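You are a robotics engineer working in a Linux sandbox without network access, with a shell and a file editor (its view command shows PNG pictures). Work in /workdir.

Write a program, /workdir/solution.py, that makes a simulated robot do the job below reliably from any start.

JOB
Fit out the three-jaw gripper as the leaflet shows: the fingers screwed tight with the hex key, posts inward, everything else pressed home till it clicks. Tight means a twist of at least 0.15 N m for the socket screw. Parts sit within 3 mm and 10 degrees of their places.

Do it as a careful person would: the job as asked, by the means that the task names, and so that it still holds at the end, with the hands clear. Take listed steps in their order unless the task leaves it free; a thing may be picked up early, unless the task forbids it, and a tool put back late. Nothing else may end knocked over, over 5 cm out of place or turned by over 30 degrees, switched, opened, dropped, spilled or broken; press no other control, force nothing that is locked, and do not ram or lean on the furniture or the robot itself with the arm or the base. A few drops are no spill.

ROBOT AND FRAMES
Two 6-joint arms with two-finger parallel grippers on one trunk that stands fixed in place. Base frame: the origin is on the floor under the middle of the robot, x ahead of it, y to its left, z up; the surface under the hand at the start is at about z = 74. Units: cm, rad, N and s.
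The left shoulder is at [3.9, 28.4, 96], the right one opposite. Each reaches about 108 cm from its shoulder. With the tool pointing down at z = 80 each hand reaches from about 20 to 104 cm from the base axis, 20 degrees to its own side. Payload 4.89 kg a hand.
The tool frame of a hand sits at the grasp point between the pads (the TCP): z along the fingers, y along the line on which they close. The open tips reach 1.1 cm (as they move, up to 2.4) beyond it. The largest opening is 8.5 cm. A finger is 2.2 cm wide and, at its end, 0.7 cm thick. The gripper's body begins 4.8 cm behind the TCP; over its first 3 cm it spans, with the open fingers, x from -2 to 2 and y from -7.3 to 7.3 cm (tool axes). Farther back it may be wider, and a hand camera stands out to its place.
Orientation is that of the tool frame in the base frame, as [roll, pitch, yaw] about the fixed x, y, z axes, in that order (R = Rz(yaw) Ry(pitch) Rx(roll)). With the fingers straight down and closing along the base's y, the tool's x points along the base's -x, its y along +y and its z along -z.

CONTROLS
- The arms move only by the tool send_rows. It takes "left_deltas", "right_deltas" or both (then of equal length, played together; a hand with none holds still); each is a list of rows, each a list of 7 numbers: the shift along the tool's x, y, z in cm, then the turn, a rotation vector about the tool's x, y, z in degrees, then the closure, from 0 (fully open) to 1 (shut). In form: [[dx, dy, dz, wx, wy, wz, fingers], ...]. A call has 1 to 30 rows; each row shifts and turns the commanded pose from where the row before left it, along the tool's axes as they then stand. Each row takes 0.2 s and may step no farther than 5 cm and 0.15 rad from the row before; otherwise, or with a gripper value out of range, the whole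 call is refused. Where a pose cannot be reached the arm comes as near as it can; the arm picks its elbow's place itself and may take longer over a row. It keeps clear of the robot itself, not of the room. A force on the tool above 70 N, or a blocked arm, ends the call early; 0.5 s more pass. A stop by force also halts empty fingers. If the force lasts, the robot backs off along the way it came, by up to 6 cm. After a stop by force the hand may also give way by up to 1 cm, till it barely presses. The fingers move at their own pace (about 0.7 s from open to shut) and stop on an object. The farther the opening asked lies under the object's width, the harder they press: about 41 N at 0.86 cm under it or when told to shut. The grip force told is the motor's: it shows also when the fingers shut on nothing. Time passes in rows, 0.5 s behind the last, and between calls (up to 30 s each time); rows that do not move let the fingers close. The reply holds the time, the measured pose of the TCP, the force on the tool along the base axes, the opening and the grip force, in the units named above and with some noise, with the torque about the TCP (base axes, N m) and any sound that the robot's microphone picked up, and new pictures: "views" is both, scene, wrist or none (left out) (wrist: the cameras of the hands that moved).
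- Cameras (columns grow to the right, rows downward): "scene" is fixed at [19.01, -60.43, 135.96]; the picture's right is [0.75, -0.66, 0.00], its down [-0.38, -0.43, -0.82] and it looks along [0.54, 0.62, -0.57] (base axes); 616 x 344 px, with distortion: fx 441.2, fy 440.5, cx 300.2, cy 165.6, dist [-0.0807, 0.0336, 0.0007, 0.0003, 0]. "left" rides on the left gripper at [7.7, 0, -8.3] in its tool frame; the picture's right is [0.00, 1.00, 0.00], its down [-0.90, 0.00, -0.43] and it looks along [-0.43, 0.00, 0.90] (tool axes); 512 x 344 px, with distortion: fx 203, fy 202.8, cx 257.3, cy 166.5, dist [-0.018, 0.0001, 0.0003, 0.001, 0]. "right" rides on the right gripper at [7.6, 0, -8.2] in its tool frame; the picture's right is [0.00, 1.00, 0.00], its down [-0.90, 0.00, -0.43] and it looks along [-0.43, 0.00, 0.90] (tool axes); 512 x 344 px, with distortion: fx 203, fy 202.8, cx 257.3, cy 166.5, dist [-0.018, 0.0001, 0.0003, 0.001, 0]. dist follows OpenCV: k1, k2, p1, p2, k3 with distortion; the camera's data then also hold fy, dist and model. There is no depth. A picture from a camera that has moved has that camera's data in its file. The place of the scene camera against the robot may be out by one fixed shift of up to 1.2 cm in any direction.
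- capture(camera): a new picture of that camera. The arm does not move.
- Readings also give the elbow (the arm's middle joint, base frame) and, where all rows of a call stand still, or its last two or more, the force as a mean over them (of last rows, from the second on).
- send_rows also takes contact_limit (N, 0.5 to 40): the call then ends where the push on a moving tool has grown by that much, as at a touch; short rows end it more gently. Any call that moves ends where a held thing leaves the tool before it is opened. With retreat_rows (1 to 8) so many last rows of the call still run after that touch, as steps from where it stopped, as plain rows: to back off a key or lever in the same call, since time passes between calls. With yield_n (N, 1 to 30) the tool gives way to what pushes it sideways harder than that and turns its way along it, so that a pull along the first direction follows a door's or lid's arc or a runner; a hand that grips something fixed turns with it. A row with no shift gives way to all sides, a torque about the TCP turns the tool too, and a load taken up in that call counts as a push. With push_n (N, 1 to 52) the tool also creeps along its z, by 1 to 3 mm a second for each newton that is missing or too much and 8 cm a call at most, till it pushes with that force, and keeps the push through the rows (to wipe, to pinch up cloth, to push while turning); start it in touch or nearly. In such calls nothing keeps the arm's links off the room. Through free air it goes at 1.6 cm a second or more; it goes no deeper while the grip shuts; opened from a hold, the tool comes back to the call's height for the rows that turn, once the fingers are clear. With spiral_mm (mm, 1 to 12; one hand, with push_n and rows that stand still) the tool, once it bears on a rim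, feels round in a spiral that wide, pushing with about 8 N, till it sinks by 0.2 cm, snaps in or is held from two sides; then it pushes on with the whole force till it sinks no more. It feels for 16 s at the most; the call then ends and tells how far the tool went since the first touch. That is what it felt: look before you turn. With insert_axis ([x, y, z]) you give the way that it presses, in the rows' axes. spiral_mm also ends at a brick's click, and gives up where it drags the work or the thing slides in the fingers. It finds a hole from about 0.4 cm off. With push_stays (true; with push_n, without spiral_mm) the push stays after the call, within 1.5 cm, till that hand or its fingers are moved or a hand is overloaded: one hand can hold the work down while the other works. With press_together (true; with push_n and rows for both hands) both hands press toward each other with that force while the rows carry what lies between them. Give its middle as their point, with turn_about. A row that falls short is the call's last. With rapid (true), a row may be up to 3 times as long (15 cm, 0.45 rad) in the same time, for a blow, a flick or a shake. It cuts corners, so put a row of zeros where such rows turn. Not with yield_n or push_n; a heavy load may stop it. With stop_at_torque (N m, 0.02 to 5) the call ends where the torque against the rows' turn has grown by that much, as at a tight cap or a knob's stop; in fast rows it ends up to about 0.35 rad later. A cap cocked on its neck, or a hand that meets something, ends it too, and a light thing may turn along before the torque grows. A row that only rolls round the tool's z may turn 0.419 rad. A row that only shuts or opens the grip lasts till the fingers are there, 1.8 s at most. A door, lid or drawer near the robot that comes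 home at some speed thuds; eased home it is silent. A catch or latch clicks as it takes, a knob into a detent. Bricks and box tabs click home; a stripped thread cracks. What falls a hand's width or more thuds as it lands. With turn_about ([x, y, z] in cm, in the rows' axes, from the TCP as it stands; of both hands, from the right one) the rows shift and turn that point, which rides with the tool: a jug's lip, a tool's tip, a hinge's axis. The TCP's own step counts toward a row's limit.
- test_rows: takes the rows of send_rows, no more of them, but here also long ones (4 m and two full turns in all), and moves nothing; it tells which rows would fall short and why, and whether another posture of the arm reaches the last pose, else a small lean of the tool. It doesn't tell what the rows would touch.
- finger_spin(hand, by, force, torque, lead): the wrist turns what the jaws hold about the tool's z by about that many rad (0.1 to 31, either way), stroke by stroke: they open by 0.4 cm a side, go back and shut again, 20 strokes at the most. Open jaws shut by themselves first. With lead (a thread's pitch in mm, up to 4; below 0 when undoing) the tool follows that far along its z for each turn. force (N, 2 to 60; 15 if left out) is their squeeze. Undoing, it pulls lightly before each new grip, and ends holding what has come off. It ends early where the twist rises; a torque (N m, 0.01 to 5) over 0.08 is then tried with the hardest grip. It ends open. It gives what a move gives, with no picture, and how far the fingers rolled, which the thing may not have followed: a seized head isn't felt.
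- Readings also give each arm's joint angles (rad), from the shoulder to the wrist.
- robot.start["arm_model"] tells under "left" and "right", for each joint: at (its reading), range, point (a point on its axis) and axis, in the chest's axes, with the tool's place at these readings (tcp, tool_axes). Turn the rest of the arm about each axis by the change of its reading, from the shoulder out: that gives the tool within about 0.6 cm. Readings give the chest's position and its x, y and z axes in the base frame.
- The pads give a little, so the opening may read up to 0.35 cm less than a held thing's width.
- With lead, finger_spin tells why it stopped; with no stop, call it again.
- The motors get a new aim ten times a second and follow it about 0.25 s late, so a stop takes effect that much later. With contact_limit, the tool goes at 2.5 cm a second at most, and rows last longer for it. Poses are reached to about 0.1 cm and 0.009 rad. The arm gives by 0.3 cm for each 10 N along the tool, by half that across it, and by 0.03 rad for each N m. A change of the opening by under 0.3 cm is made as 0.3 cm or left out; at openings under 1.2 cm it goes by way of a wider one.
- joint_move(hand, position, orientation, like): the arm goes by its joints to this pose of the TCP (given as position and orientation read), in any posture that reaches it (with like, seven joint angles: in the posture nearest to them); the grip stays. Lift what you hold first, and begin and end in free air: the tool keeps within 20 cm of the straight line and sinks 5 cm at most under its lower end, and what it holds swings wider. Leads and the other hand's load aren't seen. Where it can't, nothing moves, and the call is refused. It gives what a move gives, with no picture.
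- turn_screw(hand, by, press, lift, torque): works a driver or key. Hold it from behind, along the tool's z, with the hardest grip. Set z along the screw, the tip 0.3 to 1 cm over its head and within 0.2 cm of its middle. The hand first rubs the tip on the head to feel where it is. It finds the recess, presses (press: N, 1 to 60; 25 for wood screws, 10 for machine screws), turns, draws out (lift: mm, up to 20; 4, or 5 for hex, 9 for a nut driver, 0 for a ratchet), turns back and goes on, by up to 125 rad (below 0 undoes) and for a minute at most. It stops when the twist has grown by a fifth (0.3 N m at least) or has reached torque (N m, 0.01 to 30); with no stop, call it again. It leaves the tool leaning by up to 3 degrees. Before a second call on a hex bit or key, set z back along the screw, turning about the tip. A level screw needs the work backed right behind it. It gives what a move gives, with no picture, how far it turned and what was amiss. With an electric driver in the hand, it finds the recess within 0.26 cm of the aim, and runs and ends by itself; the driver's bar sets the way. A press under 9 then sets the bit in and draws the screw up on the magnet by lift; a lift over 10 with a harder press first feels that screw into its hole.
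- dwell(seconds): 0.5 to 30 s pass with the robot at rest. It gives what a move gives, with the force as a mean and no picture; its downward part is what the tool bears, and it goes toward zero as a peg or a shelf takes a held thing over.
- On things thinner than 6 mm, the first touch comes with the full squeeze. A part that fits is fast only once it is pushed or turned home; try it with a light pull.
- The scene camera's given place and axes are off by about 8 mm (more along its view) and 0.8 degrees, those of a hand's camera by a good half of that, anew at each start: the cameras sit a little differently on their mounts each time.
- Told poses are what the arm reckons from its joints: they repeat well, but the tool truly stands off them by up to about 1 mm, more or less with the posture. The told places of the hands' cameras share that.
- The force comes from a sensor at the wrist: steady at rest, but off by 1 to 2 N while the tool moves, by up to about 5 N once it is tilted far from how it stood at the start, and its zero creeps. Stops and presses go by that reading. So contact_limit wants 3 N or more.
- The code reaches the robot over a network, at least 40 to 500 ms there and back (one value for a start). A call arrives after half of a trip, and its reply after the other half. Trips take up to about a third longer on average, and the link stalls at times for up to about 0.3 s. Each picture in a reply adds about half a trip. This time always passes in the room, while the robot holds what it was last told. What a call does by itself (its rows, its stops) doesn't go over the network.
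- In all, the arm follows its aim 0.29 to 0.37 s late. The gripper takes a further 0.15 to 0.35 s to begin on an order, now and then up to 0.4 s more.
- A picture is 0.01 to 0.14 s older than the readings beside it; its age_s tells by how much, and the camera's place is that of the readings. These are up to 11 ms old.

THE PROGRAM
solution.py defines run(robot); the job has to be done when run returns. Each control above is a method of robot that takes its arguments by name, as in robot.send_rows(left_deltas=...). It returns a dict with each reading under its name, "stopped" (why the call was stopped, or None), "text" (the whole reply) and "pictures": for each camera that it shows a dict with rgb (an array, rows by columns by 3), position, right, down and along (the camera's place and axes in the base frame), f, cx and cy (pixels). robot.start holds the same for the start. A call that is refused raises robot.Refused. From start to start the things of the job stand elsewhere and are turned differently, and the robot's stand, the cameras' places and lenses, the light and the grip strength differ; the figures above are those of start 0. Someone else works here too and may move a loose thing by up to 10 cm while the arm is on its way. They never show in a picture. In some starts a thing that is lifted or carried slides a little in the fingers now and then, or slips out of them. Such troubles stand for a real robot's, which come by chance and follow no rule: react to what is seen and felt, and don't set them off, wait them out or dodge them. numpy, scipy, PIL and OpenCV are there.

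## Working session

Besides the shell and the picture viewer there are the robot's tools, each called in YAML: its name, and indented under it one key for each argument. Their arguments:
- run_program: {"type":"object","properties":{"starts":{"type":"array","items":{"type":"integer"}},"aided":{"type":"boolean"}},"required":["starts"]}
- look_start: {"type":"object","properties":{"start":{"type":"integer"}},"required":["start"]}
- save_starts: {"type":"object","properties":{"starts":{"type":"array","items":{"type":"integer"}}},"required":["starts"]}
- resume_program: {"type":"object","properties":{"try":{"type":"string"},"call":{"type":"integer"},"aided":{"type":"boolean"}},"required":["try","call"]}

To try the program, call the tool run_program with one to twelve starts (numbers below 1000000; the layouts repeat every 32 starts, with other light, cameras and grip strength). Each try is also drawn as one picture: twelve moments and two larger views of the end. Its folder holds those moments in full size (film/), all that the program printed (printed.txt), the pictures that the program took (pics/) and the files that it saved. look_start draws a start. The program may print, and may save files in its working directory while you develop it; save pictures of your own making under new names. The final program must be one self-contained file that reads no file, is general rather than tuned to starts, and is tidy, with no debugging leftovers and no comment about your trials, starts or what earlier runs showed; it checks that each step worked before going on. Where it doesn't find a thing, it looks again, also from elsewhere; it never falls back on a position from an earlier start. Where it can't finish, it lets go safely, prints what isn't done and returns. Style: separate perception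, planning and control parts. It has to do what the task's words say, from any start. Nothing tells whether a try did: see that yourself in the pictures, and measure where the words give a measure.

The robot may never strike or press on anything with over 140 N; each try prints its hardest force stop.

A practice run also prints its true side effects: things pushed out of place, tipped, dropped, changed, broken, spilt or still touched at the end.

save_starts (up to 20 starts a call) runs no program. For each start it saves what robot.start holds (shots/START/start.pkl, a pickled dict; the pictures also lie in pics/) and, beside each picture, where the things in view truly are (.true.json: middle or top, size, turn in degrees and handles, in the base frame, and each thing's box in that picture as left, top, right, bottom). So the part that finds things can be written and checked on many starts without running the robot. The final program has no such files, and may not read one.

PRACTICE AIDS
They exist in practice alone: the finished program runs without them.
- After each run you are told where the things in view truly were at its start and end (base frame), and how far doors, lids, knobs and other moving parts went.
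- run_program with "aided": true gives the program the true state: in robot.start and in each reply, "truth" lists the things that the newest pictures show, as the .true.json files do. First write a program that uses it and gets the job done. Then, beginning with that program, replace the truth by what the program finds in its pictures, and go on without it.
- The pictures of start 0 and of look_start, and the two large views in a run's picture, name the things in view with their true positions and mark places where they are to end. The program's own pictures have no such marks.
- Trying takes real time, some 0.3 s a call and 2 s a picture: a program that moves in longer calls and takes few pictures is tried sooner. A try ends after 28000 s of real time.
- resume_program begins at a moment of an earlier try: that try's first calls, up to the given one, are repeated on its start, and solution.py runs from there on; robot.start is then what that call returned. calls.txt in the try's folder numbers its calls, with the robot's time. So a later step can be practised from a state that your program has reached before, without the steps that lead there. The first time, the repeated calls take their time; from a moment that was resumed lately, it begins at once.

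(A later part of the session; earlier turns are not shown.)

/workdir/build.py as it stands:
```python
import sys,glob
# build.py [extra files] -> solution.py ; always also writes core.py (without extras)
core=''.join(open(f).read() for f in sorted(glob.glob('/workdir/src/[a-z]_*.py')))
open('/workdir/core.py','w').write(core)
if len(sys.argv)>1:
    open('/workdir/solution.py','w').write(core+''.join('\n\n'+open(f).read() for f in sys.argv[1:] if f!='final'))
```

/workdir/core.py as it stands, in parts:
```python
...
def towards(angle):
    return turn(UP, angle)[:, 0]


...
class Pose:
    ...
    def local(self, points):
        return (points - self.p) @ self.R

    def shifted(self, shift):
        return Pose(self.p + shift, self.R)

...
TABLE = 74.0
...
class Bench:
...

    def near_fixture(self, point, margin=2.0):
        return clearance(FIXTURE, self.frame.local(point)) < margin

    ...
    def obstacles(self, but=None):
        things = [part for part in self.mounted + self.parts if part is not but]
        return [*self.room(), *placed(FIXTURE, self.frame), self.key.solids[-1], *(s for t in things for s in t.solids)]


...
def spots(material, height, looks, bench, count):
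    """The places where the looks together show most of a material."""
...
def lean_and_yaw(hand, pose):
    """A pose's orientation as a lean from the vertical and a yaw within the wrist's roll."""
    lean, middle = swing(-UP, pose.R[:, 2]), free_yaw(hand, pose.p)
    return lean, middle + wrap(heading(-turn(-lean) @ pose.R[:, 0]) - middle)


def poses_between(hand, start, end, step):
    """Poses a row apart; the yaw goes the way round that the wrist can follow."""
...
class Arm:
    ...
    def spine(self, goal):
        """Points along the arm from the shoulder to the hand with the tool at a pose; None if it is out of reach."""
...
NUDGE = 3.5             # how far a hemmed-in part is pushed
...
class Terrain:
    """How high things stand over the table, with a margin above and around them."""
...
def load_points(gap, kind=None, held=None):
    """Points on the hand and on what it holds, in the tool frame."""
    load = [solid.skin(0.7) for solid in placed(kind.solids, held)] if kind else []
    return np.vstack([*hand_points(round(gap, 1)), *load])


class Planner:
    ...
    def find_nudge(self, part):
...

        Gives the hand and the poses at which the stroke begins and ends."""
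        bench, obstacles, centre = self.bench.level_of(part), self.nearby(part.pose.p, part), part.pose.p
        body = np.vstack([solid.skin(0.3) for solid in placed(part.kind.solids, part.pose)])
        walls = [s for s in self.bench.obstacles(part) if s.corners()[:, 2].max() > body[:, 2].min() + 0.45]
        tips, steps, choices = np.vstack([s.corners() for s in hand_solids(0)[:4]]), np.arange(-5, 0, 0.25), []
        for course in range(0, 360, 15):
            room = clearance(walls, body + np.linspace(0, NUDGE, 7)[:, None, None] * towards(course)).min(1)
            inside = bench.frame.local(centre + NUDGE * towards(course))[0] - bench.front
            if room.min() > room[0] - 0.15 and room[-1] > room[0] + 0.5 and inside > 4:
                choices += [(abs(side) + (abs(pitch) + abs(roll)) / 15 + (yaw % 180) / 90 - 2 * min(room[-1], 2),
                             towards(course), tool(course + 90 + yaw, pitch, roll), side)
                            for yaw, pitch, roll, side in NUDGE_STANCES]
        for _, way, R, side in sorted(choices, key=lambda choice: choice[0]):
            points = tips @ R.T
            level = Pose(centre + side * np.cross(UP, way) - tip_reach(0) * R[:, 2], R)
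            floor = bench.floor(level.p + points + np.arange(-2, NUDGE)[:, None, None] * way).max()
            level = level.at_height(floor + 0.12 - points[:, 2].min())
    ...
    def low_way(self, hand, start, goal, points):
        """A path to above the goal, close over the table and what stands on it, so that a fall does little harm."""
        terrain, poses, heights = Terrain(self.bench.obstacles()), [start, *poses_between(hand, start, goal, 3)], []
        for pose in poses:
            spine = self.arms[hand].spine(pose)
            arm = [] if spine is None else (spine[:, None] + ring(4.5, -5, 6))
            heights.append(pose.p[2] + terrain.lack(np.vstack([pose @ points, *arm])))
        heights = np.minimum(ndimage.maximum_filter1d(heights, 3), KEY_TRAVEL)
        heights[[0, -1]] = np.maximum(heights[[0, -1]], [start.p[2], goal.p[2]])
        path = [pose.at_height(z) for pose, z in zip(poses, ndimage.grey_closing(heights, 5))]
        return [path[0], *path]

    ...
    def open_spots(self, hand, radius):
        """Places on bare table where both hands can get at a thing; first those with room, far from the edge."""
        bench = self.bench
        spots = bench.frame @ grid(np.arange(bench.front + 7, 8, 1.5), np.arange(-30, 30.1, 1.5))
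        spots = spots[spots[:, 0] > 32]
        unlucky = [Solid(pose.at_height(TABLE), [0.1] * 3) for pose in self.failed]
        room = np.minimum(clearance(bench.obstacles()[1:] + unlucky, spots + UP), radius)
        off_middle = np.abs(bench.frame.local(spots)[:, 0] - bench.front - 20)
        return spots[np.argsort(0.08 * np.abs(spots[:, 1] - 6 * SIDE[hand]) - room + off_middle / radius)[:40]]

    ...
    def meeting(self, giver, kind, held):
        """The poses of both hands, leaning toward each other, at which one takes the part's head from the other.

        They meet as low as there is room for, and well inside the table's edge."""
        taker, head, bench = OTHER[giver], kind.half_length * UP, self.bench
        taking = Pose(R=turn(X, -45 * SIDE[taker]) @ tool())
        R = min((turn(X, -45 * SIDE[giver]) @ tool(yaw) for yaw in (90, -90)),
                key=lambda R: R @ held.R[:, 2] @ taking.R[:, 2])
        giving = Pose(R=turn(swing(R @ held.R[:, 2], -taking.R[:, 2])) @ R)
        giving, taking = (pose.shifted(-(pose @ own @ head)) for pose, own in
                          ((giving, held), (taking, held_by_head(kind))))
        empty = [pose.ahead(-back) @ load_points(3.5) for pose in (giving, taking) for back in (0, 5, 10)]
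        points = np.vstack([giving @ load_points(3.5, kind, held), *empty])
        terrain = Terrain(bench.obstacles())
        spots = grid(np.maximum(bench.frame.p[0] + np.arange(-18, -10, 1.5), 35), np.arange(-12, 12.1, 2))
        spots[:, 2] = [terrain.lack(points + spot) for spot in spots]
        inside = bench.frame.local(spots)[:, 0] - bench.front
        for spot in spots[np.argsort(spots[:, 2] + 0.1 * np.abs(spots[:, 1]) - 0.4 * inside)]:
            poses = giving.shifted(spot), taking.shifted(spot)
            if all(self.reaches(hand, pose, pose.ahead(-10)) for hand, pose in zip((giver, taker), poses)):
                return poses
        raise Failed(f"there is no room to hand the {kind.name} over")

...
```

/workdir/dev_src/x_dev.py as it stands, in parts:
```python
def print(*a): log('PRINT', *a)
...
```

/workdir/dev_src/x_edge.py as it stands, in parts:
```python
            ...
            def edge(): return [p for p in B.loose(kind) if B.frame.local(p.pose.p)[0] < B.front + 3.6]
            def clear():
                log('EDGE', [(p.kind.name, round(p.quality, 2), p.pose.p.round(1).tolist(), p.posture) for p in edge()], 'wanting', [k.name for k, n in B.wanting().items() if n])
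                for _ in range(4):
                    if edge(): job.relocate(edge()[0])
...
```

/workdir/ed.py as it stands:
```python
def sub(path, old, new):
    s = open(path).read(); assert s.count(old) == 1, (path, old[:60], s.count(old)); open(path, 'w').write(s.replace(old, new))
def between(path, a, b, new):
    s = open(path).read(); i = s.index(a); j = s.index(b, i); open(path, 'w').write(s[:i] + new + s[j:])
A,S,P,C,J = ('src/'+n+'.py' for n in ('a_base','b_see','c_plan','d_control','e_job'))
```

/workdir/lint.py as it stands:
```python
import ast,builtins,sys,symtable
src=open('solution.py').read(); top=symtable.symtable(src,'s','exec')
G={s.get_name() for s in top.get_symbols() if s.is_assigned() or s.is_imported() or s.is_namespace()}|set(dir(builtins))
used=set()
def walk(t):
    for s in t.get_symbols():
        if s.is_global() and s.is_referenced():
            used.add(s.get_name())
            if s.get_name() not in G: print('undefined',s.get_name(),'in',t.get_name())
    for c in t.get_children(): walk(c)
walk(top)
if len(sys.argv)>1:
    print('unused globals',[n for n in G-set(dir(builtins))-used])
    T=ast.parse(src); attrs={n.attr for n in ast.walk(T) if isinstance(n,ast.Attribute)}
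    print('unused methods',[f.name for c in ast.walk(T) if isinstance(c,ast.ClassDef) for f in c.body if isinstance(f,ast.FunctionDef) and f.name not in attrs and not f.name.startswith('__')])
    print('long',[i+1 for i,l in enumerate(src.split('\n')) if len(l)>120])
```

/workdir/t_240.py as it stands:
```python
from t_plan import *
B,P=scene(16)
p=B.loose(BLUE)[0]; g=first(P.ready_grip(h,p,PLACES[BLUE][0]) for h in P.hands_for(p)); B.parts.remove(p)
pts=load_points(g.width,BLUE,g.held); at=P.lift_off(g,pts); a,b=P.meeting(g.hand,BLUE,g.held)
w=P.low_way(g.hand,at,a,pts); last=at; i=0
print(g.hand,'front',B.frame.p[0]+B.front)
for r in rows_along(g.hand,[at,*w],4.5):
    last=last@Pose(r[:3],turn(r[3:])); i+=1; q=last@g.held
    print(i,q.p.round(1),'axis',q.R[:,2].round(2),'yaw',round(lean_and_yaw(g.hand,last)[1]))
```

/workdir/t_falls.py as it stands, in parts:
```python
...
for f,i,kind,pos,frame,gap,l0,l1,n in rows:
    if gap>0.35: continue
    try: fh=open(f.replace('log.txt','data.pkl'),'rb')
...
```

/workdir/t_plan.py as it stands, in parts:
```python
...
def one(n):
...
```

```bash
cd /workdir && sed -i 's/    if gap>0.35: continue/    if gap>0.35 or kind is None: continue/' t_falls.py && timeout 570 python3 t_falls.py
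```

```text
025_start0 pin at [-16.  11.] z 5.5 lean 39 -> (array([2.4, 1.7]), 2.9, np.float64(0.5))
025_start11 red at [-11.  17.] z 5.8 lean 40 -> (array([5.1, 6.4]), 8.2, np.float64(0.8))
025_start16 key at [  7. -28.] z 14.6 lean 1 -> (array([ 2.9, 11.5]), 11.8, np.float64(5.0))
025_start21 pusher at [-11. -16.] z 5.8 lean 26 -> (array([ 4.9, -3.7]), 6.1, np.float64(1.2))
025_start21 pin at [3. 6.] z 11.8 lean 9 -> (array([-4.6,  7. ]), 8.4, np.float64(0.5))
025_start21 pin at [-17.   9.] z 5.5 lean 14 -> (array([-5.1,  1.6]), 5.4, np.float64(0.5))
025_start29 pad at [-16. -12.] z 5.5 lean 60 -> (array([ 0., 11.]), 11.0, np.float64(0.9))
025_start30 key at [-17.  -4.] z 12.5 lean 0 -> None
025_start30 pad at [-18.  -2.] z 5.6 lean 12 -> (array([-2.4,  5. ]), 5.6, np.float64(0.9))
025_start7 screw at [-16.  -2.] z 5.3 lean 10 -> (array([0.1, 3. ]), 3.0, np.float64(0.5))
025_start8 pin at [-19.  -9.] z 5.3 lean 4 -> (array([ 1.3, -0.4]), 1.4, np.float64(0.5))
025_start9 screw at [-8. 11.] z 8.3 lean 24 -> (array([-5.8,  6.1]), 8.4, np.float64(1.4))
026_start16 finger at [  2. -19.] z 5.6 lean 0 -> (array([-0.5,  0.5]), 0.7, np.float64(2.3))
026_start16 key at [ 4. -8.] z 16.6 lean 0 -> (array([  0.9, -10.3]), 10.4, np.float64(1.0))
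026_start21 pin at [-3. -7.] z 13.3 lean 20 -> (array([-4.7,  0.4]), 4.7, np.float64(2.1))
026_start29 finger at [-13. -32.] z 5.5 lean 0 -> None
026_start37 finger at [-13. -24.] z 5.7 lean 0 -> None
026_start52 screw at [ -8. -12.] z 6.2 lean 22 -> (array([2.4, 2.7]), 3.6, np.float64(0.6))
026_start52 screw at [-9. -5.] z 11.3 lean 24 -> (array([-11.8,   5.4]), 13.0, np.float64(0.5))
026_start8 finger at [-3. -6.] z 13.2 lean 0 -> (array([-6. , -3.8]), 7.1, np.float64(1.2))
026_start9 finger at [ -1. -26.] z 5.6 lean 0 -> None
026_start9 screw at [  9. -22.] z 5.5 lean 0 -> (array([0.9, 1.3]), 1.6, np.float64(0.5))
027_start21 pin at [-20.  18.] z 5.2 lean 0 -> (array([ 0.1, -0.4]), 0.5, np.float64(0.5))
027_start21 screw at [  1. -11.] z 8.9 lean 12 -> (array([-0.4,  1. ]), 1.1, np.float64(1.4))
027_start21 screw at [-15.   9.] z 5.5 lean 38 -> (array([-3.1, -0.5]), 3.2, np.float64(0.5))
027_start21 screw at [-18.  10.] z 5.5 lean 0 -> (array([ 0.4, -1.2]), 1.3, np.float64(1.4))
027_start36 pin at [-3.  9.] z 12.2 lean 11 -> (array([3.8, 3.1]), 4.9, np.float64(0.5))
027_start38 pin at [ -3. -12.] z 7.2 lean 20 -> (array([-1.6, -0. ]), 1.6, np.float64(0.5))
027_start42 pin at [-16.  20.] z 5.5 lean 18 -> (array([3.4, 2.3]), 4.1, np.float64(0.5))
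027_start47 pin at [-19.  -5.] z 6.3 lean 58 -> (array([4.7, 5.6]), 7.3, np.float64(0.5))
028_start16 finger at [-20. -29.] z 19.9 lean 12 -> (array([-1.7,  3.9]), 4.3, np.float64(0.9))
029_start76 key at [-12.   0.] z 15.4 lean 0 -> (array([-8.9, -2.4]), 9.2, np.float64(1.0))
029_start76 key at [ -3. -32.] z 16.6 lean 1 -> (array([1.7, 2.3]), 2.8, np.float64(1.0))
029_start83 screw at [-19.  10.] z 5.5 lean 0 -> (array([-0.8,  0.2]), 0.8, np.float64(0.5))
029_start87 finger at [ 14. -38.] z 5.7 lean 0 -> None
029_start88 red at [-15.  11.] z 5.8 lean 35 -> (array([ 3.5, -0.1]), 3.5, np.float64(0.8))
029_start88 finger at [-10.  -4.] z 10.6 lean 0 -> (array([-8.5, -2.5]), 8.8, np.float64(0.9))
029_start88 screw at [-12.  18.] z 5.7 lean 32 -> (array([2.4, 0.6]), 2.5, np.float64(1.4))
029_start88 pad at [-5.  3.] z 16.3 lean 0 -> (array([-8.5,  2.7]), 8.9, np.float64(0.9))
029_start90 screw at [19. 31.] z 11.1 lean 0 -> (array([ 2.3, -2.1]), 3.1, np.float64(0.5))
036_start11 blue at [  2. -25.] z 11.5 lean 0 -> (array([-1. , -2.5]), 2.7, np.float64(0.8))
036_start22 blue at [-19.  16.] z 20.0 lean 9 -> (array([ 5.2, -1.5]), 5.4, np.float64(0.8))
036_start7 pad at [-17. -18.] z 20.0 lean 13 -> (array([-0.5,  4.6]), 4.6, np.float64(0.9))
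036_start9 pusher at [-15. -11.] z 5.5 lean 0 -> (array([ 3.8, -4.4]), 5.8, np.float64(1.2))
040_start0 finger at [ -5. -11.] z 12.2 lean 0 -> (array([ 0.2, -2.1]), 2.1, np.float64(2.3))
040_start23 finger at [ -7. -15.] z 5.7 lean 0 -> None
040_start26 pusher at [11. 28.] z 5.6 lean 0 -> (array([-0.2, -0.1]), 0.2, np.float64(1.2))
040_start31 finger at [-14.   8.] z 8.1 lean 0 -> (array([-3.4,  3.8]), 5.1, np.float64(2.3))
040_start5 pin at [-22.  28.] z 5.5 lean 0 -> (array([0.4, 0.2]), 0.4, np.float64(1.3))
040_start5 finger at [  1. -39.] z 5.6 lean 0 -> None
040_start5 finger at [ -5. -19.] z 6.1 lean 0 -> (array([-0.9, -4. ]), 4.1, np.float64(2.3))
040_start9 pin at [-16.  14.] z 5.5 lean 0 -> (array([ 2.6, -1.6]), 3.0, np.float64(0.5))
040_start9 finger at [-8.  8.] z 12.6 lean 0 -> (array([-2.3,  2.7]), 3.5, np.float64(2.7))
```

```bash
cd /workdir && export OMP_NUM_THREADS=1 OPENBLAS_NUM_THREADS=1 && python3 - <<'E'
from ed import *
sub(P,'''        """A path to above the goal, close over the table and what stands on it, so that a fall does little harm."""
        terrain, poses, heights = Terrain(self.bench.obstacles()), [start, *poses_between(hand, start, goal, 3)], []
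''','''        """A path to above the goal on which a fall does little harm.

        It leads away from the table's edge first, and keeps close over the table and what stands on it."""
        inland = start.shifted(max(min(self.bench.inside(goal.p), 13) - self.bench.inside(start.p), 0) * X)
        poses = [start, *poses_between(hand, start, inland, 3), *poses_between(hand, inland, goal, 3)]
        terrain, heights = Terrain(self.bench.obstacles()), []
''')
sub(S,'''    def near_fixture(self''','''    def inside(self, points):
        """How far points lie inside the table's front edge."""
        return self.frame.local(points)[..., 0] - self.front

    def near_fixture(self''')
sub(P,'''            inside = bench.frame.local(centre + NUDGE * towards(course))[0] - bench.front
''','''            inside = bench.inside(centre + NUDGE * towards(course))
''')
sub(P,'''np.abs(bench.frame.local(spots)[:, 0] - bench.front - 20)''','''np.abs(bench.inside(spots) - 20)''')
sub(P,'''        inside = bench.frame.local(spots)[:, 0] - bench.front
        for spot in spots[np.argsort(spots[:, 2] + 0.1 * np.abs(spots[:, 1]) - 0.4 * inside)]:''','''        for spot in spots[np.argsort(spots[:, 2] + 0.1 * np.abs(spots[:, 1]) - 0.4 * bench.inside(spots))]:''')
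E
grep -n "front" src/*.py; python3 build.py && python3 t_240.py
```

```text
src/b_see.py:295:        self.front = -self.table_end(views, bare, -X, 15, np.arange(-35, 36, 2.0))
src/b_see.py:355:        """How far points lie inside the table's front edge."""
src/b_see.py:356:        return self.frame.local(points)[..., 0] - self.front
src/b_see.py:363:        return [*placed([box(self.front, 80, self.right, self.left, -10, 0),
src/b_see.py:388:OVERHANG = 1.5          # how far beyond the table's front edge a part's coloured end is looked for
src/b_see.py:401:        on_table = ((ground[..., 0] > bench.front - OVERHANG) & (ground[..., 0] < bench.back - 3)
src/b_see.py:406:        table = free & ~view.cover(low, 2) & (ground[..., 0] > bench.front + 0.7)
src/b_see.py:635:    xs, ys = np.arange(bench.front - OVERHANG, bench.back, 0.25), np.arange(bench.right, bench.left, 0.25)
src/c_plan.py:389:        spots = bench.frame @ grid(np.arange(bench.front + 7, 8, 1.5), np.arange(-30, 30.1, 1.5))
left front 26.0
1 [30.2  2.3 77.8] axis [-0.09  1.    0.  ] yaw -85
2 [30.2  2.3 77.8] axis [-0.09  1.    0.  ] yaw -85
3 [32.6  2.3 77.7] axis [-0.09  1.    0.  ] yaw -85
4 [35.   2.3 77.7] axis [-0.09  1.    0.  ] yaw -85
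5 [37.4  2.3 77.7] axis [-0.09  1.    0.  ] yaw -85
6 [37.3  2.6 77.7] axis [-0.2   0.98 -0.03] yaw -79
7 [37.2  2.9 77.6] axis [-0.31  0.95 -0.06] yaw -72
8 [37.1  3.2 77.7] axis [-0.41  0.91 -0.08] yaw -66
9 [37.   3.4 77.7] axis [-0.51  0.85 -0.1 ] yaw -59
10 [36.9  3.7 77.7] axis [-0.61  0.79 -0.12] yaw -53
11 [36.8  3.9 77.7] axis [-0.69  0.71 -0.13] yaw -46
12 [36.7  4.1 77.7] axis [-0.77  0.62 -0.13] yaw -40
13 [36.7  4.4 77.7] axis [-0.84  0.53 -0.13] yaw -33
14 [36.6  4.6 77.8] axis [-0.89  0.43 -0.12] yaw -27
15 [36.6  4.8 77.8] axis [-0.94  0.33 -0.1 ] yaw -20
16 [36.5  5.  77.8] axis [-0.97  0.22 -0.07] yaw -14
17 [36.5  5.2 77.9] axis [-0.99  0.12 -0.04] yaw -7
18 [36.5  5.4 78. ] axis [-1.    0.01 -0.  ] yaw -1
19 [36.5  5.7 78.1] axis [-0.99 -0.09  0.04] yaw 6
20 [36.5  5.9 78.2] axis [-0.98 -0.19  0.09] yaw 12
21 [36.6  6.1 78.3] axis [-0.95 -0.29  0.14] yaw 19
22 [36.6  6.3 78.4] axis [-0.9  -0.37  0.2 ] yaw 25
23 [36.6  6.6 78.5] axis [-0.85 -0.45  0.26] yaw 32
24 [36.7  6.8 78.6] axis [-0.79 -0.53  0.32] yaw 38
25 [36.8  7.1 78.7] axis [-0.71 -0.59  0.39] yaw 45
26 [36.9  7.4 78.8] axis [-0.63 -0.64  0.45] yaw 51
27 [37.   7.7 78.8] axis [-0.54 -0.68  0.5 ] yaw 58
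28 [37.1  8.  78.9] axis [-0.44 -0.71  0.56] yaw 64
29 [37.2  8.3 78.9] axis [-0.33 -0.72  0.61] yaw 71
30 [37.3  8.6 78.9] axis [-0.22 -0.73  0.65] yaw 77
31 [37.4  8.9 79. ] axis [-0.11 -0.72  0.68] yaw 84
32 [37.5  9.3 79. ] axis [ 0.   -0.71  0.71] yaw 90
```

```bash
cd /workdir && export OMP_NUM_THREADS=1 OPENBLAS_NUM_THREADS=1 && cat > t_exp.py <<'E'
import t_plan, sys
from t_plan import *
def ways(P,hand,a,b,gap,kind,held):
    w=P.low_way(hand,a,b,load_points(gap,kind,held)); bad=sum(P.arms[hand].spine(q) is None for q in w)
    REC.extend([(P.bench.frame.local((q@held).p)[0]-P.bench.front,(q@held).p[2]-TABLE,kind.is_round) for q in w[2:]])
    return [(q@held).p[2]-TABLE for q in w],bad
t_plan.ways=ways
REC=[]
def job(n):
    REC.clear(); o=one(n); return o,list(REC)
if __name__=='__main__':
    with Pool(2) as p: R=p.map(job,range(32))
    for o,_ in R:
        if 'BAD' in o or 'NO ' in o: print(o[:12],[s for s in o.split('|') if 'BAD' in s or 'NO ' in s])
    a=np.array([r for _,rr in R for r in rr])
    print('rows',len(a),'inside<6,8,10,12',[(a[:,0]<k).sum() for k in (6,8,10,12)],'height',np.percentile(a[:,1],[25,50,75,95]).round(1),'high&near',((a[:,0]<13)&(a[:,1]>6.5)).sum())
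E
python3 t_exp.py; cp core.py /tmp/core_new.py; mv src src_new; cp -r src_v8 src; python3 build.py; python3 t_exp.py; rm -rf src; mv src_new src; python3 build.py; cmp core.py /tmp/core_new.py
```

```text
9 [48. -3.]  [' scr@[-12 -24] BADWAY2 1']
rows 9759 inside<6,8,10,12 [np.int64(0), np.int64(19), np.int64(85), np.int64(983)] height [ 4.4  7.2 10.5 14.4] high&near 118
28 [48. -3.] [' scr@[-23  19] BADWAY6']
rows 8979 inside<6,8,10,12 [np.int64(49), np.int64(209), np.int64(588), np.int64(1478)] height [ 4.4  7.2 10.7 14.4] high&near 167
```

```bash
cd /workdir && export OMP_NUM_THREADS=1 OPENBLAS_NUM_THREADS=1 && cat > t_9.py <<'E'
import t_plan, sys
from t_plan import *
def ways(P,hand,a,b,gap,kind,held):
    w=P.low_way(hand,a,b,load_points(gap,kind,held)); bad=[P.arms[hand].spine(q) is None for q in w]
    if any(bad):
        for q,x in zip(w,bad): print(hand,q.p.round(1),[np.round(v) for v in lean_and_yaw(hand,q)],x)
    return [(q@held).p[2]-TABLE for q in w],sum(bad)
t_plan.ways=ways
print(one(9))
E
python3 t_9.py
```

```text
left [35.  13.  82.3] [array([-45.,  -0.,   0.]), np.float64(0.0)] False
left [35.  13.  82.3] [array([-45.,  -0.,   0.]), np.float64(0.0)] False
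left [35.  13.  80.6] [array([-45.,  -0.,   0.]), np.float64(0.0)] True
left [35.5 11.8 80.6] [array([-42.,  -0.,   0.]), np.float64(-6.0)] False
left [36.  10.7 80.6] [array([-40.,  -0.,   0.]), np.float64(-12.0)] False
left [36.6  9.5 80.6] [array([-37.,  -0.,   0.]), np.float64(-18.0)] False
left [37.1  8.3 80.6] [array([-35.,  -0.,   0.]), np.float64(-23.0)] False
left [37.6  7.1 83.1] [array([-32.,  -0.,   0.]), np.float64(-29.0)] False
left [38.2  5.9 83.5] [array([-30.,  -0.,   0.]), np.float64(-35.0)] False
left [38.7  4.7 86. ] [array([-27.,  -0.,   0.]), np.float64(-41.0)] False
left [39.2  3.6 86.1] [array([-25.,  -0.,   0.]), np.float64(-47.0)] False
left [39.7  2.4 87.4] [array([-22.,  -0.,   0.]), np.float64(-53.0)] False
left [40.2  1.2 87.8] [array([-20.,  -0.,   0.]), np.float64(-58.0)] False
left [40.8  0.  87.8] [array([-17.,  -0.,   0.]), np.float64(-64.0)] False
left [41.3 -1.2 88.2] [array([-15.,  -0.,   0.]), np.float64(-70.0)] False
left [41.8 -2.4 89.4] [array([-12.,  -0.,   0.]), np.float64(-76.0)] False
left [42.3 -3.5 89.9] [array([-10.,  -0.,   0.]), np.float64(-82.0)] False
left [42.9 -4.7 90.7] [array([-7., -0.,  0.]), np.float64(-88.0)] False
left [43.4 -5.9 91.9] [array([-5., -0.,  0.]), np.float64(-93.0)] False
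left [43.9 -7.1 91.9] [array([-2., -0.,  0.]), np.float64(-99.0)] False
left [44.4 -8.3 91.9] [array([ 0., -0.,  0.]), np.float64(-105.0)] False
9 [48. -3.] 3s h[ 5.  8. 11. 15.] meet [-11, -10, 6] [-12, 14, 6] early scr@[-8.9 -6.8] lean0 w1.3+1.5 | red@[ 8 19] reloc l lean0 w3.6+1.6 | scr@[-12 -24] BADWAY2 1
```

```bash
cd /workdir && for s in 0 3 26; do echo "=== $s"; grep -B12 -A14 "did not close on the pin" runs/040_start$s/log.txt | grep -vE "views|stopped in row" | cut -c1-200 | grep -E "^(TRUE|GRIP|PRINT|STOCK|LAY)|contact_limit|/[2-4][0-9]\." ; grep -A45 "did not close on the pin" runs/040_start$s/log.txt | grep -m1 "TRUE sight"; done
```

```text
=== 0
TRUE sight same=False q=0.40 (90, 0) head=-156 pin [-18.8  -2.    0.5] err [ 0.09 -0.01 -0.  ] yaw -65.0 tilt 90
TRUE sight same=True q=0.39 (90, 0) head=-156 pin [-18.8  -1.9   0.5] err [ 0.06  0.12 -0.  ] yaw -65.0 tilt 90
GRIP right pin (90, 0) ready True held [1.05 0.   2.02] w 1.0 2.6
#68  t=182.1 {'contact_limit': 4} | r[16] [54.66, -4.4, 76.39] lean[0.1, -0.3] yaw24.4 F[-0.8, 0.0, 0.8] Tz0.01 g2.64/0.0 
#70  t=184.2 {} | r[1] [54.66, -4.41, 76.5] lean[0.2, -0.2] yaw24.4 F[-0.7, 0.2, -0.1] Tz0.0 g0.0/33.5 
PRINT Trouble: the fingers did not close on the pin
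STOCK True key52 blu33 red44 pad59 pad58 pad57 fin51 fin50 fin47 pin42 pin41 pin37 scr41 scr37 scr37
TRUE sight same=True q=0.38 (90, 0) head=23 pin [-18.4   6.9   0.5] err [ 0.07  0.1  -0.  ] yaw -66.0 tilt 90
=== 3
TRUE pressed proud=-0.06 pin [4.5 0.  7.3] err [0.04 0.01 0.  ] yaw 26.0 tilt 1
TRUE sight same=True q=0.39 (90, 0) head=18 pin [ 5.7 35.3  0.5] err [ 0.2   0.13 -0.  ] yaw -160.0 tilt 90
GRIP left pin (90, 0) ready True held [-1.05 -0.    2.02] w 1.0 2.6
#108  t=297.3 {'contact_limit': 4} | l[16] [62.19, 37.03, 76.34] lean[0.2, -0.0] yaw18.5 F[0.0, -0.4, 1.7] Tz0.02 g2.6/0.0 
#110  t=300.0 {} | l[1] [62.18, 37.02, 76.43] lean[0.2, -0.0] yaw18.5 F[-0.2, -0.7, 0.8] Tz0.02 g0.0/28.2 
PRINT Trouble: the fingers did not close on the pin
STOCK True key55 blu31 red51 pad62 pad60 pad56 fin57 fin55 fin53 pin41 pin34 scr46 scr44 scr41
TRUE sight same=True q=0.39 (90, 0) head=20 pin [11.8 41.3  0.5] err [ 0.18  0.05 -0.  ] yaw -70.0 tilt 90
=== 26
STOCK True key55 blu40 red44 pad62 pad61 pus56 pad53 fin60 fin56 fin56 pin43 pin42 pin37 scr42 scr39 scr31
TRUE sight same=True q=0.40 (90, 0) head=160 pin [ 0.5 11.1  0.5] err [ 0.09  0.15 -0.  ] yaw -21.0 tilt 90
GRIP left pin (90, 0) ready False held [0.   0.   1.98] w 2.7 4.3
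#18  t=79.5 {'contact_limit': 4} | l[16] [63.0, 8.2, 76.24] lean[0.1, -0.1] yaw70.0 F[-0.4, 0.5, 1.5] Tz0.03 g4.33/0.0 
#19  t=81.7 {} | l[1] [62.95, 8.17, 76.41] lean[-0.0, -0.0] yaw70.0 F[-2.1, 0.8, 7.6] Tz0.02 g0.0/29.3 
PRINT Trouble: the fingers did not close on the pin
STOCK True key55 blu37 red43 pad59 pad59 pus56 pad51 fin57 fin55 fin48 pin45 pin43 pin40 scr42 scr38 scr32
TRUE sight same=True q=0.58 (90, 0) head=-136 pusher [10.2 27.5  1.2] err [ 0.09  0.1  -0.  ] yaw 44.0 tilt 90
```

```bash
cd /workdir && python3 build.py final && python3 lint.py x; wc -l solution.py; rm -rf src_v9; cp -r src src_v9
```

```text
unused globals ['run']
unused methods []
long []
2213 solution.py
```

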